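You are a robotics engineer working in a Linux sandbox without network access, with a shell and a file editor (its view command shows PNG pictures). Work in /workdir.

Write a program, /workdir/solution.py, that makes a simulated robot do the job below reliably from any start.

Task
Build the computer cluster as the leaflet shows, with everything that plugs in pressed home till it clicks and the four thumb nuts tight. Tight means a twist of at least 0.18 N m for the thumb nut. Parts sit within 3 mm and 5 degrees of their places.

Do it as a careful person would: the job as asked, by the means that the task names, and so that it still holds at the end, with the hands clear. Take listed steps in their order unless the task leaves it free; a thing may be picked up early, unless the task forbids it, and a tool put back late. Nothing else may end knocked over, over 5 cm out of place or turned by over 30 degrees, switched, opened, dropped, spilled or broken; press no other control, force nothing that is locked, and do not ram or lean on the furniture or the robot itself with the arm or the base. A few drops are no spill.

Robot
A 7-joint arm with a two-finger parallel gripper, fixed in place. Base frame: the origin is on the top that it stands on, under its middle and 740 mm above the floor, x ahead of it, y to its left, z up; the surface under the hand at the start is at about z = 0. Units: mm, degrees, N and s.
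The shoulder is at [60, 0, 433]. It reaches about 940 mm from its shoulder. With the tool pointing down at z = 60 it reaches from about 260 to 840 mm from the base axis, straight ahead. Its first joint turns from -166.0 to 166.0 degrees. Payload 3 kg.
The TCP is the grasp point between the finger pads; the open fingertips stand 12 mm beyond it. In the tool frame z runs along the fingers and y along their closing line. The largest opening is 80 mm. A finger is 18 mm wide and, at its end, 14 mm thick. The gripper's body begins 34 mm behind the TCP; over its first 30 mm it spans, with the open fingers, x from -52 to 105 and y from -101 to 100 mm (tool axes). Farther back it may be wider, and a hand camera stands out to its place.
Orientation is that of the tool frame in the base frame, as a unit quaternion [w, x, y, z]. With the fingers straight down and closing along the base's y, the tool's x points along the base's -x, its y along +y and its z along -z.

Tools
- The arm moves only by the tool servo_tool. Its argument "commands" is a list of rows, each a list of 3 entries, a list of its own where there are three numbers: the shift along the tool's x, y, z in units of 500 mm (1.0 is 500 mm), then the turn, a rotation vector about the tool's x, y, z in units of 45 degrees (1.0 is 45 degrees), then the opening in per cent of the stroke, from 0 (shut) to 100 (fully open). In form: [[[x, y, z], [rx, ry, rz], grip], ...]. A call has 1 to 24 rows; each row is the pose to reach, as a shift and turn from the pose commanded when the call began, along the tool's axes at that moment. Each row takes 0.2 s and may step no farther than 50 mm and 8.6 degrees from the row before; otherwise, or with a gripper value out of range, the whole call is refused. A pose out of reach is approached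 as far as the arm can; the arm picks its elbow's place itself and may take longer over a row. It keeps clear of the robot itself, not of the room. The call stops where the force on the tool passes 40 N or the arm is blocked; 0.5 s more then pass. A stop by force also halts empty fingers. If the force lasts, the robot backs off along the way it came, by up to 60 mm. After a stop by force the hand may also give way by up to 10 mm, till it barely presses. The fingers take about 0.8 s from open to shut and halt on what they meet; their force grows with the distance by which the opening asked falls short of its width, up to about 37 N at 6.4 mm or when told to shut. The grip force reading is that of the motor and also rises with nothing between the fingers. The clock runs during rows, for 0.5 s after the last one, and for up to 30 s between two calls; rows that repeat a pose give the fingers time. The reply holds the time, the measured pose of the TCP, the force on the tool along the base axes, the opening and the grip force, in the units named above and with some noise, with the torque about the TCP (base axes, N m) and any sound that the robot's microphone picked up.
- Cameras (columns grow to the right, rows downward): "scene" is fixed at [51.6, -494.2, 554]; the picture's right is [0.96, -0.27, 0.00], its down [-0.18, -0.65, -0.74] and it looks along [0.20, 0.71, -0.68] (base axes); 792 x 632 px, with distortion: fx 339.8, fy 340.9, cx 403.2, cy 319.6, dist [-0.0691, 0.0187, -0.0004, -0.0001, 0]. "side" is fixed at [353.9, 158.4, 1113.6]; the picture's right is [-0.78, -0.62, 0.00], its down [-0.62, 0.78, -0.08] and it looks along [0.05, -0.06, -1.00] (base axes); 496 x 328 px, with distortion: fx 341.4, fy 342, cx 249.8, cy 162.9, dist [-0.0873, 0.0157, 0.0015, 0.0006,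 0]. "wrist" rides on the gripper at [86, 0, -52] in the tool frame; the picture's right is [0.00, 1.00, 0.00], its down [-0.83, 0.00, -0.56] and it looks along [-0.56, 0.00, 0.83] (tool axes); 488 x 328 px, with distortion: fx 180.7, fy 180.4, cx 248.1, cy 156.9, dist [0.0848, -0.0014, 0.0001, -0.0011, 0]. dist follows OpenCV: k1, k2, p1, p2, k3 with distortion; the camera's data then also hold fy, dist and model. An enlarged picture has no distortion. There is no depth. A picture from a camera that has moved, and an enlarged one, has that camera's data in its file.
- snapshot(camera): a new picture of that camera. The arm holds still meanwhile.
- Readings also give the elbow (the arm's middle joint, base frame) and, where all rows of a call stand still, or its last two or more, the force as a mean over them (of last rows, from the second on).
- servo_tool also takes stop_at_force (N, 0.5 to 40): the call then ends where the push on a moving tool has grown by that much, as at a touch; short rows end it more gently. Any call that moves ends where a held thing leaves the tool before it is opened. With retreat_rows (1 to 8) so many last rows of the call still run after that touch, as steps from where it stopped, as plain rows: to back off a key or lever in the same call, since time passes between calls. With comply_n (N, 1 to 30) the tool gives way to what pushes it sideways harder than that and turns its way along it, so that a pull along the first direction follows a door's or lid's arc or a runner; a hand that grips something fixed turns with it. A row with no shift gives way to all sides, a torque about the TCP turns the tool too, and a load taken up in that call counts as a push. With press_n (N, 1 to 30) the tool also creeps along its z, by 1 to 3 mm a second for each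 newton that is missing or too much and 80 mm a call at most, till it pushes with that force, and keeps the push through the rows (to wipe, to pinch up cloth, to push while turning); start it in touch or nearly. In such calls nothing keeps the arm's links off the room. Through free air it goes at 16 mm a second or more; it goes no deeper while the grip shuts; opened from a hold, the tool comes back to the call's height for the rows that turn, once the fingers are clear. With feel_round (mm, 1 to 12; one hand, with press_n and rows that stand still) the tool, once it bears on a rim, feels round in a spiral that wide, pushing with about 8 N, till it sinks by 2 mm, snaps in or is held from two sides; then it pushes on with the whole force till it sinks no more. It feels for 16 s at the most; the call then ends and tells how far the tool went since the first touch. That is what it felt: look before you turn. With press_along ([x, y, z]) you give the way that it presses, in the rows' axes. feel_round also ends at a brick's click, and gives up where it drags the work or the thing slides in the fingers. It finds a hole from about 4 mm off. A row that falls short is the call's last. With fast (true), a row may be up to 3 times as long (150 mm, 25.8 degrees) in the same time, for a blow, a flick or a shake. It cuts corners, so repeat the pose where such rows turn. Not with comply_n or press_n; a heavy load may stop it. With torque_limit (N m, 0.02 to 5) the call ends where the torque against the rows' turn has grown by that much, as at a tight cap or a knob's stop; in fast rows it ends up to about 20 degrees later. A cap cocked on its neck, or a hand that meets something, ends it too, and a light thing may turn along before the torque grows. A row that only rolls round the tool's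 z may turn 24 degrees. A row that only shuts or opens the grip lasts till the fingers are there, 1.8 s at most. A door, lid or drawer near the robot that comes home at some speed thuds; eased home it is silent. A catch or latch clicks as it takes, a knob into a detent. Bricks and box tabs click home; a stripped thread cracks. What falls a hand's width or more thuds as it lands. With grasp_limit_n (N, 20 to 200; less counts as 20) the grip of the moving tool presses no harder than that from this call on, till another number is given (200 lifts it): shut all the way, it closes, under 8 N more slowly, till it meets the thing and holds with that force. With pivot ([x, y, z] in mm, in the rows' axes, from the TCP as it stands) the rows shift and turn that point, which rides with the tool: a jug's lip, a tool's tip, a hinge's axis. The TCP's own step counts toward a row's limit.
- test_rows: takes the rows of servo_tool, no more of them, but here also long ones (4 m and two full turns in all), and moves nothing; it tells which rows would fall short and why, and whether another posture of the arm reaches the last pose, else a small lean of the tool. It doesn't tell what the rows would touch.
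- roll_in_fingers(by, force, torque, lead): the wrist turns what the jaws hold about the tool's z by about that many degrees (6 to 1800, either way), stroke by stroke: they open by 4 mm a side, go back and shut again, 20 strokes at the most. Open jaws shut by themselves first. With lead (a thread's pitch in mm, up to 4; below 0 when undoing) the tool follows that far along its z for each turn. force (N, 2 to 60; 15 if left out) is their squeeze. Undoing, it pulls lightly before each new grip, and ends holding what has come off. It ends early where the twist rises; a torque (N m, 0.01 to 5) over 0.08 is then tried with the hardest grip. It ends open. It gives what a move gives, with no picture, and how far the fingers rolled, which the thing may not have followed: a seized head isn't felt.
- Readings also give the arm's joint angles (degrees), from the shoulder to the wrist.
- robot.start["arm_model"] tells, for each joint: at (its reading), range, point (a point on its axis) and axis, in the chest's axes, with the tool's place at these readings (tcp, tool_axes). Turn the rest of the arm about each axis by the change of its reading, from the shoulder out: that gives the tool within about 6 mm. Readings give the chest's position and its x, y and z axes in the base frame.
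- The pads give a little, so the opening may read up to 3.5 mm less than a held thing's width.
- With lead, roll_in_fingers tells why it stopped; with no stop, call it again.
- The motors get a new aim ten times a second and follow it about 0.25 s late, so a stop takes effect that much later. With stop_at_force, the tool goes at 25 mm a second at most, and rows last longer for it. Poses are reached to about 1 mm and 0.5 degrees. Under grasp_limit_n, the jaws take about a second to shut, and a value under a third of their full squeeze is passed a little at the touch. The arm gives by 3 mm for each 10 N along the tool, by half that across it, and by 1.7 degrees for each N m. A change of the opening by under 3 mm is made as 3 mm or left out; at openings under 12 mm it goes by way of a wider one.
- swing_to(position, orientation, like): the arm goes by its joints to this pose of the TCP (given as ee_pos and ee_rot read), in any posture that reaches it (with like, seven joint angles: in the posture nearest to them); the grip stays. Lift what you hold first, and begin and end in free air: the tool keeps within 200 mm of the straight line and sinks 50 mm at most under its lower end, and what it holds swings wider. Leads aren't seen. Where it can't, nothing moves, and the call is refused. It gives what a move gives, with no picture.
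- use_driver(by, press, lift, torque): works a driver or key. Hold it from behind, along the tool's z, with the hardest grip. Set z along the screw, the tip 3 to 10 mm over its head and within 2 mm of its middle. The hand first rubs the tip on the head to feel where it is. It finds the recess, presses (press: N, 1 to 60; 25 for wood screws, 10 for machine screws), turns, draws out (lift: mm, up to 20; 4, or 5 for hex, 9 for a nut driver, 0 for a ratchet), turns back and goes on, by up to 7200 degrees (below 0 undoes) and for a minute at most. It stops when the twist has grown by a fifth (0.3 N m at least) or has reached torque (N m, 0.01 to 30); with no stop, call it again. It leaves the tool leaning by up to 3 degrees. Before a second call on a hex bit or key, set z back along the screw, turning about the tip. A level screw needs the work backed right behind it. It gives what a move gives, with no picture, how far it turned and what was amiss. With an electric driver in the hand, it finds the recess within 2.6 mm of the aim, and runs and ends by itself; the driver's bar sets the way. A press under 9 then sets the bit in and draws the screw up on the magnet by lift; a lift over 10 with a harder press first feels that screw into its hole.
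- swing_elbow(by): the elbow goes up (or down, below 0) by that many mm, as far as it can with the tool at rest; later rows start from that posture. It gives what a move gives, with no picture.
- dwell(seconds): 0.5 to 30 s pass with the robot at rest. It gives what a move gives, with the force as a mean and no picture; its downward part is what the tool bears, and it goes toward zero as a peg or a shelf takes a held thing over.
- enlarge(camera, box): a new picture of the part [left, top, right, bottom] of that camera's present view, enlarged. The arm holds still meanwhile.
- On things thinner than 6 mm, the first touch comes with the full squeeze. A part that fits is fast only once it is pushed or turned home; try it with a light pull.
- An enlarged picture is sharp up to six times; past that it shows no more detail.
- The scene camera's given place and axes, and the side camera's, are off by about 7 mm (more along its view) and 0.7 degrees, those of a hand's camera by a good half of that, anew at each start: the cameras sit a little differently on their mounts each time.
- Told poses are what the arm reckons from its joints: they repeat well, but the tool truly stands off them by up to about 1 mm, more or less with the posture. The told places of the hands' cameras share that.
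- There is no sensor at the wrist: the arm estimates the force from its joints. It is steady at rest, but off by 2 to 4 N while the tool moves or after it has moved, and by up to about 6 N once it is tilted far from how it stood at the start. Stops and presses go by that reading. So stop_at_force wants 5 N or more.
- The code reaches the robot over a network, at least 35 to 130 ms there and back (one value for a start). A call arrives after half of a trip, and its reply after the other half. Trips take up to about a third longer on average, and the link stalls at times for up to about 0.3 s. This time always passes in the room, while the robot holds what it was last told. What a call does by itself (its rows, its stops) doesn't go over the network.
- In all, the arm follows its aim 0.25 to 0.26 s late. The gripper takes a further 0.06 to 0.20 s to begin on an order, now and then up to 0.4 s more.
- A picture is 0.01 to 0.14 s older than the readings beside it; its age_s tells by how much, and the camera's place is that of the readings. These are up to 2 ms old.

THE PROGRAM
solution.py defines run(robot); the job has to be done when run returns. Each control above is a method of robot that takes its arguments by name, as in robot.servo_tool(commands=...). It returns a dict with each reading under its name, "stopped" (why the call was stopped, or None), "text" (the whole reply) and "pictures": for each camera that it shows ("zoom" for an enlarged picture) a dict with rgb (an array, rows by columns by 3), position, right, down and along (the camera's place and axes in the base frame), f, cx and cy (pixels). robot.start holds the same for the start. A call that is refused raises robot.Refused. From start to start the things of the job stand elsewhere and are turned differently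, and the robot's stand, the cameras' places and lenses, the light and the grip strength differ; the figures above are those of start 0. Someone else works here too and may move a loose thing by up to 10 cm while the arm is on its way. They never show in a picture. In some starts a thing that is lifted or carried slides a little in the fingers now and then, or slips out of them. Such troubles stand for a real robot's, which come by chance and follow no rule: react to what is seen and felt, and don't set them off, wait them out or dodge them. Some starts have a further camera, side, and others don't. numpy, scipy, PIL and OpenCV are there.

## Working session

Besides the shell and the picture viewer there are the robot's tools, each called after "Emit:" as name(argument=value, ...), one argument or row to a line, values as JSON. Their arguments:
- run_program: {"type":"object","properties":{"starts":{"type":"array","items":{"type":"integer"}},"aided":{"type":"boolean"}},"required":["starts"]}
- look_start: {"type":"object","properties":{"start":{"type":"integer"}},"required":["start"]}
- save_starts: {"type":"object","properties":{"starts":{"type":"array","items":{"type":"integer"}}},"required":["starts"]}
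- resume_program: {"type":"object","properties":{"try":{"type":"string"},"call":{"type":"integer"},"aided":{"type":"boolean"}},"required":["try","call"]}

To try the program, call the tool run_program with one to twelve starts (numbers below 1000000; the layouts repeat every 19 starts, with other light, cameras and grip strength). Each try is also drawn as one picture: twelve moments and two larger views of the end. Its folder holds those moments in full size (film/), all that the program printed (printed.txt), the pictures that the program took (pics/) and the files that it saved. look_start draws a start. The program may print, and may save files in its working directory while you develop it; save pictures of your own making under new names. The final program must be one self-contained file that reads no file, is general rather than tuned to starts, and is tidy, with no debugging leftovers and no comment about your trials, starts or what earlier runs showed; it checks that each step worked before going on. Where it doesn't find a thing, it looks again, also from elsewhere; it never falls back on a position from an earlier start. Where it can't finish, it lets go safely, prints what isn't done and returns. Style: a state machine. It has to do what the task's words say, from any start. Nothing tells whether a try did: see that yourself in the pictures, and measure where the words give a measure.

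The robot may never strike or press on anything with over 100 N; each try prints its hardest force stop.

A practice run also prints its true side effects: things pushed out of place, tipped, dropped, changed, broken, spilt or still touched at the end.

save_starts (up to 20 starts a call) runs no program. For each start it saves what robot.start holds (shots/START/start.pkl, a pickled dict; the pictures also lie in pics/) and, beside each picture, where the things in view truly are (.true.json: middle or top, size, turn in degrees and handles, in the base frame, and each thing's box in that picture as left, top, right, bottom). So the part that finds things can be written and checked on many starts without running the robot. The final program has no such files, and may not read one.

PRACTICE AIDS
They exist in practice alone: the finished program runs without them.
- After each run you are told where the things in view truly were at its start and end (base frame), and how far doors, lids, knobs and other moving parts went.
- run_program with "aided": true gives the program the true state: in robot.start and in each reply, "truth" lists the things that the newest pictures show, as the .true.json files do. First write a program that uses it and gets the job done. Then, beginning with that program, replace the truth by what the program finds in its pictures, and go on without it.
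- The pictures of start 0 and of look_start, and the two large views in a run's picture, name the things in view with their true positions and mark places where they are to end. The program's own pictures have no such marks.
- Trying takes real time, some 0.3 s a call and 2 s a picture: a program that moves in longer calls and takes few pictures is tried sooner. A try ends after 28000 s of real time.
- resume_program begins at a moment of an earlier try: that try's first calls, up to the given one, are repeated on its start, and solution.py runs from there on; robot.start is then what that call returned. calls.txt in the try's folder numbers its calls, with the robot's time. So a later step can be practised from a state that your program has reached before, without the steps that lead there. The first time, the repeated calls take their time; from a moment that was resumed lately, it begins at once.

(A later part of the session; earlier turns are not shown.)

```bash
cd /workdir/dev; cat p2_vision.py p3_search.py
```

```text
# ----------------------------------------------------------------------------- pictures

# hue, saturation and brightness against the table's, each from and to
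COLOURS = {
    "red": ((-14, 11), (0.35, 9), (0.08, 9)), "orange": ((14, 31), (0.33, 9), (0.35, 9)),
    "brass": ((32, 66), (0.26, 0.72), (0.3, 9)), "yellow": ((42, 62), (0.48, 9), (0.1, 9)),
    "green": ((130, 172), (0.2, 9), (0.12, 9)), "blue": ((210, 238), (0.36, 9), (0.1, 9)),
    "purple": ((256, 297), (0.28, 9), (0.1, 9)), "black": (None, (-1, 9), (-1, 0.3)),
    "dark": (None, (-1, 0.36), (-1, 0.56)), "steel": ((190, 260), (0.04, 0.3), (0.4, 1.2)),
    "pale": (None, (-1, 0.22), (0.45, 9)),
}
LOOKS_LIKE = {"yellow": ("brass",), "brass": ("yellow", "orange"), "grille": ("black", "print"), "dark": ("black",),
              "black": ("print",)}


def within(value, bounds, soft):
    return np.clip(np.minimum(value - bounds[0], bounds[1] - value) / soft + 0.5, 0, 1)


class View:
    """An enlarged picture of the wrist camera, with the hand as it stood."""

    def __init__(self, picture, mount, tool, opening):
        self.rgb, self.f = picture["rgb"], picture["f"]
        self.centre = np.array([picture["cx"], picture["cy"]]) - 0.5
        self.size = np.array(self.rgb.shape[1::-1])
        axes = np.array([picture[k] for k in ("right", "down", "along")]).T
        self.told = pose(picture["position"], Rotation.from_matrix(axes).as_matrix())
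        self.tool, self.opening, self.hand = tool, opening, hand_at(round(opening, 1))
        self.aim(mount)
        self.white, self.known, self.hidden, self.maps = None, [], None, {}

    def aim(self, mount):
        """Takes account of how the camera truly sits on its mount."""
        self.camera = self.told @ mount
        self.eye, self.axes = self.camera[:3, 3], self.camera[:3, :3]

    def prepare(self, white, hidden):
        """Sets the table's colour, and the test for which places the room's fixtures hide."""
        self.white, self.hidden, self.maps = white, hidden, {}

    def discount(self, known):
        """Sets the things whose colours are not to count for any other."""
        self.known, self.maps = known, {key: found for key, found in self.maps.items() if key[0] in ("edges", "clear") and key[1]}

    def project(self, points):
        c = (points - self.eye) @ self.axes
        return c[..., :2] / np.maximum(c[..., 2:], 1) * self.f + self.centre

    def inside(self, pixels, margin=2):
        return ((pixels >= margin) & (pixels <= self.size - 1 - margin)).all(-1)

    def shows(self, point, radius):
        return self.inside(self.project(point), -radius * self.scale(point))

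    def ground(self, pixels, z):
        """Where the rays through these pixels meet the level z."""
        ray = np.insert((pixels - self.centre) / self.f, 2, 1, axis=-1) @ self.axes.T
        return self.eye + ray * ((z - self.eye[2]) / np.minimum(ray[..., 2:], -1e-3))

    def scale(self, point):
        """Pixels to the mm at a point."""
        return self.f / max((point - self.eye) @ self.axes[:, 2], 20)

    def outline(self, shapes, grow):
        """A mask of convex shapes, each given by its corners."""
        mask = np.zeros(self.rgb.shape[:2], np.uint8)
        for corners in shapes:
            if ((corners - self.eye) @ self.axes[:, 2]).min() > 10:
                cv2.fillConvexPoly(mask, cv2.convexHull(self.project(corners).round().astype(np.int32)), 1)
        return cv2.dilate(mask, np.ones((2 * int(grow) + 1,) * 2, np.uint8))

    def layer(self, name, level=0):
        """A map of the picture, halved level times: its tone, its edges' directions, what is in the clear, or a colour."""
        if (name, level) not in self.maps:
            if name == "tone":
                found = cv2.GaussianBlur(np.log(self.reduced(level) + 40), (0, 0), 0.7 if level == 0 else 0.3)
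            elif name == "edges":
                found = self.edge_layer(level) * self.layer("clear", level)[..., None]
            elif name == "due":
                found = 0.5 + 0.5 * self.layer("clear", level)
            elif level > 1:
                found = cv2.pyrDown(self.layer(name, level - 1))
            elif name == "clear":
                found = self.clear_layer(level)
            else:
                found = self.colour_layer(name, level) * self.layer("clear", level)
            self.maps[name, level] = found
        return self.maps[name, level]

    def reduced(self, level):
        rgb = self.rgb
        for _ in range(level):
            rgb = cv2.pyrDown(rgb)
        return np.float32(rgb)

    def clear_layer(self, level):
        rows, columns = (spread(0, end, 10) for end in self.size[::-1])
        hidden = self.hidden(self.ground(lattice(rows, columns)[:, ::-1], 10), self.eye).reshape(len(rows), -1)
        hidden = cv2.resize(np.float32(cv2.dilate(np.uint8(hidden), None)), tuple(self.size))
        fingers = [carry(self.tool, finger.corners) for finger in self.hand.fingers]
        return ((1 - hidden) * (1 - self.outline(fingers, 2 + self.scale(self.tool[:3, 3]))))[::level + 1, ::level + 1].copy()

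    def edge_layer(self, level):
        tone = self.layer("tone", level)
        del self.maps["tone", level]
        x, y = (cv2.Sobel(tone, -1, *order, scale=1 / 8) for order in ((1, 0), (0, 1)))
        even, odd = (cv2.transform(product, np.ones((1, 3))) for product in (x * x - y * y, 2 * x * y))
        strength = cv2.magnitude(even, odd) + (0.025 * 1.3 ** level) ** 2
        return cv2.GaussianBlur(cv2.merge([even / strength, odd / strength]), (0, 0), 0.8)

    def colour_layer(self, name, level):
        if name == "grille":
            return np.maximum(self.layer("black", level), self.layer("print", level))
        scale = self.scale(self.ground(self.size / 2, 10))
        shapes = [carry(thing.at, solid.corners) for thing in self.known if self.shows(thing.middle, thing.model.radius)
                  for solid in thing.model.solids
                  if solid.colour == name or name in LOOKS_LIKE.get(solid.colour, ()) and solid.half[2] > 1.5]
        free = 1 - self.outline(shapes, 1 + scale)[::level + 1, ::level + 1] if shapes else 1
        rgb = self.reduced(0 if name == "print" else level)
        balanced = cv2.transform(rgb, np.c_[np.diag(1 / self.white), 2 / self.white])
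        hue, saturation, brightness = cv2.split(cv2.cvtColor(balanced, cv2.COLOR_RGB2HSV))
        if name == "print":
            paper = cv2.morphologyEx(brightness, cv2.MORPH_CLOSE, np.ones((2 * int(scale + 1) + 1,) * 2, np.uint8))
            ink = within(1 - brightness / paper, (0.14, 9), 0.1) * (paper > 0.5) * (saturation < 0.25)
            ink = cv2.GaussianBlur(cv2.pyrDown(ink) if level else ink, (0, 0), 2 * scale / (level + 1))
            return within(ink, (0.17, 9), 0.2) * free
        hues, saturations, brightnesses = COLOURS[name]
        found = within(saturation, saturations, 0.4 * saturations[0] if hues else 0.1) * within(brightness, brightnesses, 0.1)
        return found * free * (within(hue - 360 * np.float32(hue > 330), hues, 5) if hues else 1)


def table_colour(views):
    pixels = np.vstack([view.rgb[::8, ::8].reshape(-1, 3) for view in views]).astype(float)
    brightness = pixels.sum(1)
    lo, hi = np.percentile(brightness, [55, 85])
    return np.median(pixels[(brightness >= lo) & (brightness <= hi)], axis=0)


def sample(image, pixels):
    return cv2.remap(image, pixels.astype(np.float32), None, cv2.INTER_LINEAR, borderMode=cv2.BORDER_REPLICATE)


class Edges:
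    """A model's edges in one view, each with the steps in tone that cross its normal."""

    def __init__(self, model, at, view, reach, covers):
        points, tangents, seen, lifted = model.edges_from(carry(inverse(at), view.eye))
        points, lifted = carry(at, points), carry(at, lifted)
        seen &= view.inside(view.project(points), 3)
        for cover, place in [(view.hand, view.tool), *((other.model, other.at) for other in covers)]:
            back = inverse(place)
            seen[seen] = ~cover.hides(carry(back, lifted[seen]), carry(back, view.eye))
        self.view, self.index, self.count = view, np.flatnonzero(seen), int(seen.sum())
        self.local = carry(inverse(at), points[seen])
        if not self.count:
            return
        self.pixels = view.project(points[seen])
        along = unit(view.project(points[seen] + tangents[seen] @ at[:3, :3].T) - self.pixels)
        self.normals = along[:, ::-1] * [-1, 1]
        span = int(np.ceil(reach)) + 2
        line = self.pixels[:, None] + np.arange(-span, span + 1)[:, None] * self.normals[:, None]
        profile = sum(sample(view.layer("tone"), line + s * along[:, None]) for s in (-2, 0, 2)) / 3
        step = np.linalg.norm(profile[:, 2:] - profile[:, :-2], axis=2) / 2
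        before, here, after = step[:, :-2], step[:, 1:-1], step[:, 2:]
        bend = np.minimum(before - 2 * here + after, -1e-6)
        self.offsets = np.arange(2 - span, span - 1) + np.clip((before - after) / (2 * bend), -0.5, 0.5)
        self.strength = np.where((here >= before) & (here > after), here ** 2 / (here ** 2 + 0.02 ** 2), 0)
        self.strength *= (here / step.max(1, keepdims=True).clip(1e-6)) ** 0.3

    def misses(self, at, width):
        """For each point the way to the likeliest step (pixels), and how much that step counts."""
        now = ((self.view.project(carry(at, self.local)) - self.pixels) * self.normals).sum(1)
        way = self.offsets - now[:, None]
        worth = self.strength * np.exp(-0.5 * (way / width) ** 2)
        best = np.arange(self.count), worth.argmax(1)
        return way[best], worth[best]

    def slopes(self, at, frame):
        """How the points move along their normals with a small twist in the given frame."""
        view, points = self.view, carry(at, self.local)
        c = (points - view.eye) @ view.axes
        push = np.c_[self.normals, -(self.normals * c[:, :2]).sum(1) / c[:, 2]] * (view.f / c[:, 2:])
        push = push @ view.axes.T @ frame[:3, :3]
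        return np.c_[push, np.cross(carry(inverse(frame), points), push) * np.radians(1)]


FREE = (30, 30, 30, 30, 30, 30)
LEVEL = (30, 30, 0.02, 0.01, 0.01, 30)


def fit(model, at, views, doubt=FREE, reach=3.0, covers=(), frame=None):
    """Moves a model till its edges lie on the pictures' edges.

    doubt holds how far the pose may be off along and about the axes of frame (the model's own if not given),
    reach how many mm the edges are looked for; covers are things that may hide some. Gives the pose and the share of the edges that were met.
    """
    hinge = shift(*model.middle) if frame is None else inverse(at) @ frame
    start, stiffness, support = at @ hinge, 1 / np.square(doubt), 0.0
    for part in (1.0, 0.45, 0.2):
        widths = [max(reach * part * view.scale(at[:3, 3]), 1.6) / 2 for view in views]
        found = [(Edges(model, at, view, 2.5 * width, covers), width) for view, width in zip(views, widths)]
        found = [(edges, width) for edges, width in found if edges.count > 3]
        if not found:
            return at, 0.0
        for _ in range(4):
            normal, pull = np.diag(stiffness), -stiffness * twist(inverse(start) @ at @ hinge)
            for edges, width in found:
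                way, worth = edges.misses(at, width)
                slopes = edges.slopes(at, at @ hinge)
                weighted = slopes.T * (worth / width ** 2 * min(1, 40 / edges.count))
                normal, pull = normal + weighted @ slopes, pull + weighted @ way
            at = at @ hinge @ untwist(np.linalg.solve(normal, pull)) @ inverse(hinge)
        support = np.concatenate([edges.misses(at, 1.0)[1] for edges, _ in found]).mean()
    return at, float(support)


def likeness(model, poses, views, grain, samples=60):
    """How well the model, in each of many like poses, explains the pictures; grain is the mm that don't matter.

    With fewer than ten samples only the colours count.
    """
    outline, due = np.zeros((2, len(poses)))
    met, weights = np.zeros((2, len(model.colours), len(poses)))
    middles = carry(poses, [model.middle])[:, 0]
    for view in views:
        rows = np.flatnonzero(view.inside(view.project(middles), -model.radius * view.scale(view.ground(view.size / 2, 10))))
        if not len(rows):
            continue
        middle = middles[rows].mean(0)
        level = int(np.clip(np.round(np.log2(grain * view.scale(middle) / 1.6)), 0, 5))
        sight = unit(view.eye - middle) @ poses[rows[0], :3, :3]
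        rims, ends, patches = model.look_from(tuple(np.round(sight * 4)), samples)
        lens = np.array([[view.f, 0, view.centre[0]], [0, view.f, view.centre[1]], [0, 0, 2 ** level]]) @ inverse(view.camera)[:3]
        lens = np.float32(lens @ poses[rows]).transpose(1, 0, 2).reshape(-1, 4)

        def project(points):
            x, y, z = (lens @ points).reshape(3, len(rows), -1)
            z = 1 / np.maximum(z, 1)
            return x * z, y * z

        def read(name, x, y):
            return cv2.remap(view.layer(name, level), x, y, cv2.INTER_LINEAR)

        x, y = project(rims)
        share = read("due", x, y).mean(1)
        due[rows] += share
        for name, points, weight in patches:
            met[model.colours.index(name), rows] += weight * read(name, *project(points)).mean(1)
            weights[model.colours.index(name), rows] += weight * share
        if samples >= 10:
            found = read("edges", x, y)
            x, y = np.subtract(project(ends), (x, y))
            outline[rows] += ((found[..., 0] * (y * y - x * x) - found[..., 1] * (2 * x * y)) / (x * x + y * y + 1e-6)).mean(1)
    shares = np.clip(met / (weights + 1e-3), 0, 1)
    colour = np.exp((weights * np.log(shares + 0.05)).sum(0) / (weights.sum(0) + 1e-3)) - 0.05
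    colour = colour.clip(0) * np.minimum(weights.sum(0) / 0.9, 1)
    return np.sqrt(colour * outline.clip(0) / np.maximum(due, 0.9)) if samples >= 10 else colour


def polish(model, at, views, scatter, grain, cost=lambda poses: 0, axes=AXES):
    """Improves a pose by rounds of random trials; scatter holds the mm and degrees of the first, in the given axes."""
    random, scatter = np.random.default_rng(0), np.array(scatter, float)
    for _ in range(6):
        trials = random.normal(size=(160, 6)) * scatter * np.minimum(np.arange(160), 1)[:, None]
        poses = nudged(at, model.middle, trials, axes)
        scores = likeness(model, poses, views, grain) - cost(poses)
        best = trials[np.argsort(-scores)[:14]]
        at = nudged(at, model.middle, best[:6].mean(0, keepdims=True), axes)[0]
        scatter, grain = 0.35 * scatter + 0.65 * best.std(0), grain * 0.85
    return at


def nudged(at, middle, twists, axes):
    """Many poses: at, shifted along some axes and turned about them through its point middle."""
    poses = np.tile(at, (len(twists), 1, 1))
    poses[:, :3, :3] = Rotation.from_rotvec(twists[:, 3:] @ axes.T, degrees=True).as_matrix() @ at[:3, :3]
    poses[:, :3, 3] = carry(at, middle) + twists[:, :3] @ axes.T - poses[:, :3, :3] @ middle
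    return poses


# ----------------------------------------------------------------------------- finding things

PLUGS = (*CARD_COLOURS, "drive", "power", "fuse")
UPRIGHT, ON_BACK = np.eye(4), turn(EY, -90)
RESTS = {**{kind: [ON_BACK, turn(EY, 90), turn(EX, 90), turn(EX, -90), turn(EX, 180), UPRIGHT] for kind in PLUGS},
         "spacer": [UPRIGHT, turn(EX, 90)], "nut": [UPRIGHT, turn(EX, 180), turn(EX, 90)], "leaflet": [turn(EX, 57)]}
FURNITURE = ("board", "leaflet", "deck", "base", "card tray", "power tray")
FIXTURES = ("stand", "leaflet", "base", "card tray", "power tray")
FAINT, SURE = 0.3, 0.62


def rests_of(kind):
    return RESTS.get(kind, [UPRIGHT])


class Thing:
    """One thing on the table, where it is believed to be."""

    def __init__(self, kind, at, score=1.0):
        self.kind, self.model, self.at, self.score = kind, MODELS[kind], at, score
        self.site, self.doubt, self.moves = None, 3.0, 0

    @property
    def loose(self):
        """Whether it is a part that is not built in yet."""
        return self.kind not in FIXTURES and (self.site is None or self.site.use == "holder")

    @property
    def root(self):
        """The thing on the table that carries it."""
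        return self.site.host.root if self.site else self

    @property
    def middle(self):
        return carry(self.at, self.model.middle)

    @property
    def corners(self):
        return carry(self.at, self.model.corners)

    def distance(self, points):
        return self.model.distance(carry(inverse(self.at), points))


def resting(model, axes, places):
    """Poses of a model, turned so, with its middle over these places and its lowest point at their height."""
    poses = np.tile(axes, (len(places), 1, 1))
    poses[:, :3, 3] = places - np.r_[carry(axes, model.middle)[:2], lowest(axes, model.shell)]
    return poses


def headings(kind, rest, grain):
    """The ways that a thing may be turned on the table, in steps that move its rim by about two grains."""
    if kind in ("spacer", "nut") and abs(rest[2, 2]) > 0.9:
        return [rest]
    full = 180 if kind in ("base", "deck", "spacer") else 360
    return [turn(EZ, yaw) @ rest for yaw in spread(0, full, np.degrees(2 * grain / MODELS[kind].radius))]


def grain_of(kind):
    return float(np.clip(MODELS[kind].radius / 9, 2.2, 12))


def tried(kind, rests, places, views, grain, samples):
    """A pose for each rest, heading and place, and how well each explains the pictures."""
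    model = MODELS[kind]
    poses = [resting(model, axes, places) for rest in rests for axes in headings(kind, rest, grain)]
    return np.array(poses), np.array([likeness(model, like, views, grain, samples) for like in poses])


def peaks(marks, scores, gap, count):
    """The best few of some points or poses, of which no two have all their marks within gap."""
    left, found = np.argsort(-scores)[:min(3000, (scores > 0).sum())], []
    while len(found) < count and len(left):
        found.append(left[0])
        left = left[np.linalg.norm(marks[left] - marks[left[0]], axis=-1).max(-1) > gap]
    return found


def sightings(kind, rests, places, views, count):
    """The places where something most like this kind of thing shows; places gives places at a step."""
    grain = grain_of(kind)
    places = places(2.6 * grain)
    scores = np.max([likeness(MODELS[kind], resting(MODELS[kind], axes, places), views, 3 * grain, 8)
                     for rest in rests for axes in headings(kind, rest, 5 * grain)], axis=0)
    places = places[np.argsort(-scores)[:min(600, (scores > 0.2 * scores.max()).sum())]]
    places = (places[:, None] + 0.65 * grain * lattice([-1, 1], [-1, 1], [0])).reshape(-1, 3)
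    if not len(places):
        return places
    scores = tried(kind, rests, places, views, 1.3 * grain, 30)[1].max(0)
    return places[peaks(places[:, None], scores, 0.6 * MODELS[kind].radius + 6, count)]


def oddness(kind, poses):
    """How unlikely poses are for a thing at rest: sunk into the table, high up, tilted or turned over."""
    foot = lowest(poses, MODELS[kind].shell[::3])
    leans = np.degrees(np.arccos((poses[:, 2, :3] @ np.array([rest[2, :3] for rest in rests_of(kind)]).T).clip(-1, 1)))
    return 0.02 * np.maximum(-foot - 1, 0) + 0.001 * (np.abs(foot) + leans.min(1) + leans[:, 0].clip(0, 70))


def judged(kind, at, views, others):
    """A thing at the pose near this one that fits the edges, with a score for how well it explains the pictures."""
    model, near = MODELS[kind], [other for other in others if other.distance(carry(at, MODELS[kind].middle)) < 60]
    doubt = (30, 30, 0.3, 0.1, 0.1, 30) if kind in FURNITURE else (30, 30, 30, 8, 8, 30)
    covers = [other for other in near if other.kind not in FURNITURE]
    at, support = fit(model, at, views, doubt, 0.5 * grain_of(kind) + 1, covers, shift(*carry(at, model.middle)))
    sunk = max([0] + [-other.distance(carry(at, model.shell[::3])).min() - 2.5 for other in near])
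    colour = likeness(model, at[None], views, 0.4 * grain_of(kind), 90)[0]
    return Thing(kind, at, np.sqrt(colour * support) - oddness(kind, at[None])[0] - 0.02 * sunk)


def recognise(kind, rests, place, views, others):
    """The thing of this kind, in or near one of these rests, that best explains what shows round a place."""
    model, grain, small = MODELS[kind], grain_of(kind), kind not in FURNITURE
    views = [view for view in views if view.shows(place, 1.2 * model.radius)]
    places = place * [1, 1, 0] + lattice(*[np.arange(-2, 3) * grain] * 2, [0, 7, 14, 21] if small else [0])
    scatter = (grain, grain, 4, 9, 9, 7) if small else (grain / 2, grain / 2, 0.01, 0.01, 0.01, 400 / model.radius)
    poses, scores = tried(kind, rests, places, views, grain, 40)
    poses, scores, found = poses.reshape(-1, 4, 4), scores.ravel(), [Thing(kind, shift(*(place - model.middle)), 0.0)]
    for k in peaks(carry(poses, model.corners[::7]), scores, 3.5 * grain, 4):
        if scores[k] > max(0.8 * scores.max(), 0.1):
            at = polish(model, poses[k], views, scatter, 0.7 * grain, lambda trials: oddness(kind, trials))
            found.append(judged(kind, at, views, others))
    return best_of(found)


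def levelled(thing):
    """The thing's pose, laid flat on the table if it nearly lies so."""
    up = max((rest[2, :3] for rest in rests_of(thing.kind)), key=lambda up: up @ thing.at[2, :3])
    lean = Rotation.align_vectors([EZ], [thing.at[:3, :3] @ up])[0]
    at = pose(axes=lean.as_matrix() @ thing.at[:3, :3])
    at = moved(at, thing.middle - carry(at, thing.model.middle))
    foot = lowest(at, thing.model.corners)
    return moved(at, -foot / 2 * EZ) if np.degrees(lean.magnitude()) < 5 and abs(foot + 0.3) < 0.9 else thing.at


def best_of(things):
    return max(things, key=lambda thing: thing.score)


def reconsidered(thing, views, others):
    """The thing, or one of its kind in another rest where that explains the pictures better."""
    rests = rests_of(thing.kind)
    if thing.score > SURE or len(rests) == 1:
        return thing
    return best_of([thing, recognise(thing.kind, rests, thing.middle, views, others)])


def hunt(wanted, rests, places, views, others):
    """The likeliest things of some kinds that look alike; wanted tells how many of each, rests how many rests to try."""
    total, found = sum(wanted.values()), []
    sites = np.vstack([sightings(kind, rests_of(kind)[:rests], places, views, 2 * count + 1) for kind, count in wanted.items()])
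    for k in peaks(sites[:, None], np.arange(len(sites), 0, -1), 12, len(sites)):
        if sum(thing.score > SURE for thing in found) < total:
            new = best_of([recognise(kind, rests_of(kind)[:rests], sites[k], views, others) for kind in wanted])
            twins = [thing for thing in found if np.linalg.norm(thing.middle - new.middle) < 0.6 * new.model.radius]
            found = [thing for thing in found if thing not in twins] + [best_of([new, *twins])]
    found = [reconsidered(thing, views, others) for thing in sorted(found, key=lambda thing: -thing.score)[:total + 1]]
    found.sort(key=lambda thing: -thing.score)
    log('hunt', [(t.kind, t.middle.round().tolist(), round(float(t.score), 2)) for t in found])
    return [thing for kind, count in wanted.items() for thing in [t for t in found if t.kind == kind and t.score > FAINT][:count]]
```

```bash
cd /workdir/dev; cat p4_body.py p5_room.py
```

```text
# ----------------------------------------------------------------------------- the robot's body

class Hull:
    """A convex piece of the hand."""

    def __init__(self, corners):
        self.corners = np.array(corners, float)
        planes = np.unique(ConvexHull(self.corners).equations.round(4), axis=0)
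        self.normals, self.offsets = planes[:, :3].T, planes[:, 3]

    def distance(self, points):
        return (self.normals.T @ points.reshape(-1, 3).T + self.offsets[:, None]).max(0).reshape(points.shape[:-1])

    def hides(self, points, eye, margin):
        start = points @ self.normals + self.offsets - margin
        fall = start - (eye @ self.normals + self.offsets - margin)
        cross = start / np.where(np.abs(fall) < 1e-6, 1e-6, fall)
        return np.where(fall > 0, cross, 0).max(-1).clip(0) < np.where(fall > 0, 1, cross).min(-1).clip(None, 1)


def prism(outline, half_width):
    """A piece of the hand from its outline in the tool's x and z."""
    return Hull([(x, y, z) for x, z in outline for y in (-half_width, half_width)])


FINGERTIP, PALM, STROKE = 12.0, -34.0, 80.0
HOME = np.array([0, -20, 0, 135, 0, 65, 0.0])
HAND_BODY = [prism([(-18, -33), (18, -33), (-25, -44), (25, -44), (-33, -104), (33, -104)], 103),
             prism([(-54, -44), (-20, -44), (-54, -104), (-20, -104)], 19),
             prism([(72, -59), (94, -46), (113, -70), (92, -85)], 17),
             prism([(20, -68), (20, -90), (90, -62), (90, -85)], 17)]


class Hand:
    """The hand in the tool's frame, at one opening."""

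    def __init__(self, opening):
        outline = [(9, 0, FINGERTIP), (9, 13.5, FINGERTIP), (9, 13.5, -5.5), (10.5, 0, PALM), (10.5, 25, -23), (10.5, 25, PALM)]
        self.fingers = [Hull([(end * x, side * (opening / 2 + y), z) for x, y, z in outline for end in (-1, 1)])
                        for side in (-1, 1)]
        self.pieces = self.fingers + HAND_BODY
        self.corners = np.vstack([piece.corners for piece in self.pieces])

    def distance(self, points):
        return np.min([piece.distance(points) for piece in self.pieces], axis=0)

    def hides(self, points, eye, margin=0.8):
        return np.any([piece.hides(points, eye, margin) for piece in self.fingers + HAND_BODY[:1]], axis=0)


@lru_cache(maxsize=None)
def hand_at(opening):
    return Hand(opening)


class Chain:
    """The arm's kinematics. Its methods take many postures at once."""

    # link, joint whose point it is measured from with the arm stretched, offset, radius
    BALLS = [(0, 1, (-15, 0, -300), 100), (0, 1, (0, 0, -190), 72), (0, 1, (0, 0, -100), 82), (0, 1, (0, 0, 0), 110),
             (2, 3, (0, -45, 0), 66), (2, 3, (0, 45, 0), 66), (3, 3, (-82, 0, 90), 64), (4, 4, (0, 0, -200), 60),
             (4, 4, (0, 65, -110), 55), (4, 4, (0, 70, 0), 64), (5, 4, (0, 0, 0), 57), (5, 4, (-88, 0, -10), 55),
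             (6, 4, (-88, 0, 70), 50), (6, 4, (-40, 0, 80), 42)]
    TRUNK = 4

    def __init__(self, start):
        model = start["arm_model"]
        chest = pose(start["chest position"], np.array(start["chest axes"]).T)
        self.lo, self.hi = np.array(model["range"]).T
        self.points, self.axes = carry(chest, model["point"]), unit(np.array(model["axis"]) @ chest[:3, :3].T)
        back = self.links(-np.array([model["at"]]))[0]
        self.points = np.array([carry(t, point) for t, point in zip(back, self.points)])
        self.axes = np.einsum("jab,jb->ja", back[:, :3, :3], self.axes)
        self.tip = back[-1] @ chest @ pose(model["tcp"], Rotation.from_matrix(np.array(model["tool_axes"]).T).as_matrix())
        self.shoulder = self.points[1]
        self.ball_links = [link for link, *_ in self.BALLS]
        self.ball_places = np.array([np.r_[self.points[joint] + offset, 1] for _, joint, offset, _ in self.BALLS])
        self.radii = np.array([radius for *_, radius in self.BALLS], float)
        self.trunk = self.ball_places[:self.TRUNK, :3]

    def links(self, q):
        cross = np.cross(AXES, self.axes[:, None])
        a = np.radians(q)[..., None, None]
        spin = AXES + np.sin(a) * cross + (1 - np.cos(a)) * (cross @ cross)
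        links = np.zeros(q.shape + (4, 4))
        links[..., :3, :3], links[..., 3, 3] = spin, 1
        links[..., :3, 3] = self.points - np.einsum("njab,jb->nja", spin, self.points)
        for k in range(1, 7):
            links[:, k] = links[:, k - 1] @ links[:, k]
        return links

    def tool(self, q):
        return self.links(np.atleast_2d(q))[:, -1].reshape(np.shape(q)[:-1] + (4, 4)) @ self.tip

    def balls(self, q):
        return np.einsum("nkab,kb->nka", self.links(q)[:, self.ball_links], self.ball_places)[..., :3]

    def margin(self, q):
        """Degrees left to the nearest stop."""
        return np.minimum(q - self.lo, self.hi - q).min(-1)

    def strain(self, q):
        """How awkward a posture is, and the slope of that."""
        low, high = np.exp((self.lo - q) / 10), np.exp((q - self.hi) / 10)
        aside = np.array([0, 0, 1, 0, 0.2, 0, 0]) / 150 ** 2
        return (low + high + aside * q ** 2).sum(-1), (high - low) / 10 + 2 * aside * q

    def solve(self, goals, q, steps, ease=0.0):
        """Moves postures to their goals, the shortest way as the servo does, or with ease away from the stops.

        Gives the postures and which of them got there.
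        """
        for step in range(steps + 1):
            links = self.links(q)
            tool = links[:, -1] @ self.tip
            swivel = Rotation.from_matrix(goals[..., :3, :3] @ tool[:, :3, :3].transpose(0, 2, 1)).as_rotvec()
            error = np.c_[goals[..., :3, 3] - tool[:, :3, 3], 300 * swivel]
            if step == steps:
                return q, np.linalg.norm(error, axis=1) < 1.5
            axes = np.einsum("njab,jb->nja", links[..., :3, :3], self.axes)
            points = np.einsum("njab,jb->nja", links[..., :3, :3], self.points) + links[..., :3, 3]
            slope = np.concatenate([np.cross(axes, tool[:, None, :3, 3] - points), 300 * axes], 2) * np.radians(1)
            drift = np.clip(-ease * self.strain(q)[1], -6, 6) * (step < steps - 4)
            gram = slope.transpose(0, 2, 1) @ slope + 0.01 * np.eye(6)
            rest = error - np.einsum("nj,nja->na", drift, slope)
            change = drift + (slope @ np.linalg.solve(gram, rest[..., None]))[..., 0]
            change *= np.minimum(1, 25 / np.abs(change).max(1, keepdims=True).clip(1e-9))
            q = np.clip(q + change, self.lo, self.hi)

    def legs(self, a, b):
        """Postures that split a swing into parts in which the tool stays near the straight line."""
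        places = self.tool(np.linspace(a, b, 9))[:, :3, 3]
        stray = np.linalg.norm(places - np.linspace(places[0], places[-1], 9), axis=1).max()
        if stray > 100 or places[:, 2].min() < min(places[0, 2], places[-1, 2]) - 30 or np.abs(a - b)[:6].max() > 80:
            return self.legs(a, (a + b) / 2) + self.legs((a + b) / 2, b)
        return [b] if np.abs(a - b).max() > 0.05 else []

    def postures(self, goals, near):
        """Several tries at a posture for each goal: an array goals x tries x 7, and which are good."""
        goals = np.array(goals)
        seeds = np.array([near] + [(0, 25, side * 40 * flip, 140, side * (20 + 120 * flip), 25 - 40 * flip, 0)
                                   for side in (-1, 1) for flip in (0, 1)], float)
        q = np.tile(seeds, (len(goals), 1, 1))
        q[:, 1:, 0] = heading((goals[:, :3, 3] - self.shoulder).T)[:, None] - 0.6 * seeds[1:, 2]
        goals, q = np.repeat(goals, len(seeds), 0), q.reshape(-1, 7)
        for _ in range(3):
            own = self.tool(q)[:, :3, :3].transpose(0, 2, 1) @ goals[:, :3, :3]
            roll = np.degrees(np.arctan2(own[:, 1, 0] - own[:, 0, 1], own[:, 0, 0] + own[:, 1, 1]))
            middle = (self.lo[6] + self.hi[6]) / 2
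            q[:, 6] = np.clip((q[:, 6] + roll - middle + 180) % 360 - 180 + middle, self.lo[6], self.hi[6])
            q, there = self.solve(goals, q, 10, ease=200)
        return q.reshape(-1, len(seeds), 7), (there & (self.margin(q) > 3)).reshape(-1, len(seeds))


# ----------------------------------------------------------------------------- room to move

FAR = 30.0
TABLE, WALL = (1250.0, 750.0), 230.0  # the leaflet stands in the table's middle, this far from the wall
DOWN = pose(axes=np.diag([-1.0, 1.0, -1.0]))


def pointing(place, yaw, tilt=0.0):
    """A pose of the tool, fingers down, whose camera looks towards yaw; tilt raises its gaze."""
    return moved(turn(EZ, yaw) @ DOWN @ turn(EY, -tilt), place)


class Room:
    """The things round the robot, and the room that they leave it."""

    def __init__(self, chain):
        self.chain, self.things = chain, [Thing("stand", UPRIGHT)]

    def of(self, *kinds):
        return [thing for thing in self.things if thing.kind in kinds]

    def but(self, *skipped):
        return [thing for thing in self.things if thing not in skipped]

    def near(self, thing, gap):
        """The other things that come within some gap of a thing."""
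        return [other for other in self.but(thing) if other.distance(carry(thing.at, thing.model.shell[::5])).min() < gap]

    def shift(self, thing, at):
        """Gives a thing a new pose; what it carries or is built into goes along."""
        change = at @ inverse(thing.at)
        for other in self.things:
            if other is thing or other.root is thing.root and not (thing.site and thing.loose):
                other.at = change @ other.at

    @property
    def table(self):
        """The table's frame: from the middle of the leaflet's lower edge, y towards the wall."""
        at = self.of("leaflet")[0].at
        return flat(*at[:2, 3], 0, heading(at[:, 0]))

    def on_table(self, points):
        return carry(inverse(self.table), points) if self.of("leaflet") else 0 * points

    def wall_gap(self, points):
        return WALL - self.on_table(points)[..., 1]

    def places(self, step, margin=0):
        """Places all over the part of the table that the arm can reach."""
        places = lattice(np.arange(-50, 1000, step), np.arange(-900, 900, step), [0.0])
        x, y, _ = self.on_table(places).T
        reach = np.linalg.norm((places - self.chain.shoulder)[:, :2], axis=1)
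        inside = np.minimum(TABLE[0] / 2 - np.abs(x), TABLE[1] / 2 - np.abs(y - WALL + TABLE[1] / 2))
        return places[(inside > margin) & (reach < 900) & (reach > 90)]

    def hand_gaps(self, tools, opening, things, far=FAR):
        """How near the hand comes in each pose to each thing that is not far; None stands for the wall and the robot."""
        hand, backs = hand_at(round(opening, 1)), inverse(tools)
        corners = carry(tools, hand.corners)
        balls = hand.distance(carry(backs, np.vstack([self.chain.trunk] + [thing.middle for thing in things]))).T
        trunk = balls[:Chain.TRUNK] - self.chain.radii[:Chain.TRUNK, None]
        gaps = {None: np.minimum(self.wall_gap(corners).min(1), trunk.min(0)).clip(None, FAR)}
        lo, hi = corners.min(1) - far, corners.max(1) + far
        for thing, distances in zip(things, balls[Chain.TRUNK:]):
            rows = distances < thing.model.radius + far
            if rows.any():
                points = carry(thing.at, thing.model.shell)
                rows &= ((points.max(0) > lo) & (points.min(0) < hi)).all(1)
            if rows.any():
                points = points[((points > lo[rows].min(0)) & (points < hi[rows].max(0))).all(1)]
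                gaps[thing] = np.full(len(tools), FAR)
                gaps[thing][rows] = np.minimum(hand.distance(carry(backs[rows], points)).min(1, initial=FAR),
                                               thing.distance(corners[rows]).min(1))
        return gaps

    def load_gaps(self, model, poses, things, far=FAR):
        """The same for a thing in the hand."""
        points = carry(poses, model.shell[::1 + len(model.shell) // 400])
        lo, hi = points.min(1) - far, points.max(1) + far
        gaps = {None: self.wall_gap(points).min(1).clip(None, FAR)}
        for thing in things:
            rows = ((thing.corners.max(0) > lo) & (thing.corners.min(0) < hi)).all(1)
            if rows.any():
                gaps[thing] = np.full(len(poses), FAR)
                gaps[thing][rows] = thing.distance(points[rows]).min(1).clip(None, FAR)
        return gaps

    def arm_gap(self, q):
        """How near the arm's links come to anything, in each posture."""
        balls, radii = self.chain.balls(q)[:, Chain.TRUNK:], self.chain.radii[Chain.TRUNK:]
        gap = np.minimum(balls[..., 2], self.wall_gap(balls))
        for thing in self.of("stand", "leaflet", "base"):
            gap = np.minimum(gap, thing.distance(balls))
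        trunk = np.linalg.norm(balls[:, 3:, None] - self.chain.trunk, axis=-1) - self.chain.radii[:Chain.TRUNK]
        gap[:, 3:] = np.minimum(gap[:, 3:], trunk.min(-1))
        return (gap - radii).min(1)

    def air(self, tools, opening, load):
        """The room all round the hand and its load (a thing and the tool's pose in its frame), in each pose."""
        things = self.but(load and load[0])
        gaps = [*self.hand_gaps(tools, opening, things).values(), lowest(tools, hand_at(round(opening, 1)).corners)]
        if load:
            model, poses = load[0].model, tools @ inverse(load[1])
            gaps += [*self.load_gaps(model, poses, things).values(), lowest(poses, model.corners)]
        return np.min(gaps, axis=0)

    def swing_is_free(self, a, b, opening, load):
        """Whether the arm can go straight by its joints from one posture to another."""
        q = np.linspace(a, b, 9)
        corners = carry(self.chain.tool(q), hand_at(STROKE).corners)
        length = np.linalg.norm(np.diff(corners, axis=0), axis=2).max(1).sum()
        q = np.linspace(a, b, 3 + int(length / 25))
        air = np.minimum(self.air(self.chain.tool(q), opening, load), self.arm_gap(q) + 10)
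        way = np.linspace(0, length, len(q))
        return (air >= np.minimum(np.minimum(air[0] + 0.1 * way, air[-1] + 0.1 * way[::-1]) - 4, 25)).all()

    def refuges(self, q):
        """This posture and others like it, ever farther out in the free air."""
        tool, axis = self.chain.tool(q), self.chain.shoulder * [1, 1, 0]
        out = (tool[:3, 3] - axis) * [1, 1, 0]
        place = axis + unit(out) * np.clip(np.linalg.norm(out), 380, 500)
        goals = [moved(tool, 70 * EZ), moved(tool, 70 * unit(out)), *(pose(place + z * EZ, tool[:3, :3]) for z in (200, 340))]
        found = self.chain.solve(np.array(goals), np.tile(q, (len(goals), 1)), 15)[0]
        found = np.array([*found, q - [0, 22, 0, 0, 0, 0, 0], np.r_[heading(out), HOME[1:6], q[6]]])
        return [q, *np.clip(found, self.chain.lo + 4, self.chain.hi - 4)]

    def route(self, a, b, opening, load):
        """The postures by way of which the arm gets from a to b, or None."""
        @lru_cache(maxsize=None)
        def free(i, k):
            return self.swing_is_free(stops[i], stops[k], opening, load)

        stops = np.array(self.refuges(a) + self.refuges(b)[::-1])
        lengths = 20 + np.linalg.norm((stops[:, None] - stops) * [1, 1, 1, 1, 0.5, 0.5, 0.2], axis=-1)
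        while True:
            onward, way = dijkstra(lengths, indices=len(stops) - 1, return_predecessors=True)[1], [0]
            while onward[way[-1]] >= 0:
                way.append(onward[way[-1]])
            edges = list(zip(way, way[1:]))
            blocked = next((edge for edge in edges if not free(*edge)), None)
            if not blocked:
                return [q for i, k in edges for q in self.chain.legs(stops[i], stops[k])] if edges else None
            lengths[blocked] = lengths[blocked[::-1]] = 0

    def follow(self, paths, near):
        """For each path of the tool the best posture at its start from which the arm follows it, and its cost."""
        paths = np.array(paths)
        q, good = self.chain.postures(paths[:, -1], near)
        shape, q, good = good.shape, q.reshape(-1, 7), good.ravel()
        strain = self.chain.strain(q)[0]
        for k in range(paths.shape[1] - 1, -1, -1):
            q, there = self.chain.solve(np.repeat(paths[:, k], shape[1], 0), q, 4)
            good &= there & (self.chain.margin(q) > 3) & (self.arm_gap(q) > 5)
        cost = np.where(good, strain + self.chain.strain(q)[0] + np.abs(q - near).max(1) / 200, np.inf).reshape(shape)
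        return q.reshape(*shape, 7)[np.arange(len(paths)), cost.argmin(1)], cost.min(1)

    def over(self, thing):
        """The loose things that lie on a thing."""
        back, found = inverse(thing.at), []
        for other in self.but(thing):
            if other.loose and thing.distance(other.middle) < other.model.radius + 20:
                points = carry(other.at, other.model.shell)
                points = points[thing.distance(points) > 1]
                above = [thing.model.hides(carry(back, points + aside), carry(back, thing.middle - 1e5 * EZ))
                         for aside in 1.5 * lattice([-1, 1], [-1, 1], [0])]
                found += [other] * int(np.all(above, axis=0).sum() > 2)
        return found

    def hidden(self, points, eye, things=()):
        """Which points the leaflet, the stand, the robot's trunk or some more things hide from an eye."""
        sight = unit(eye - points)[:, None]
        way = self.chain.trunk - points[:, None]
        behind = (np.linalg.norm(np.cross(way, sight), axis=-1) < self.chain.radii[:Chain.TRUNK]) & ((way * sight).sum(-1) > 0)
        behind = behind.any(1)
        for thing in [*self.of("stand", "leaflet"), *things]:
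            back = inverse(thing.at)
            behind |= thing.model.hides(carry(back, points), carry(back, eye))
        return behind
```

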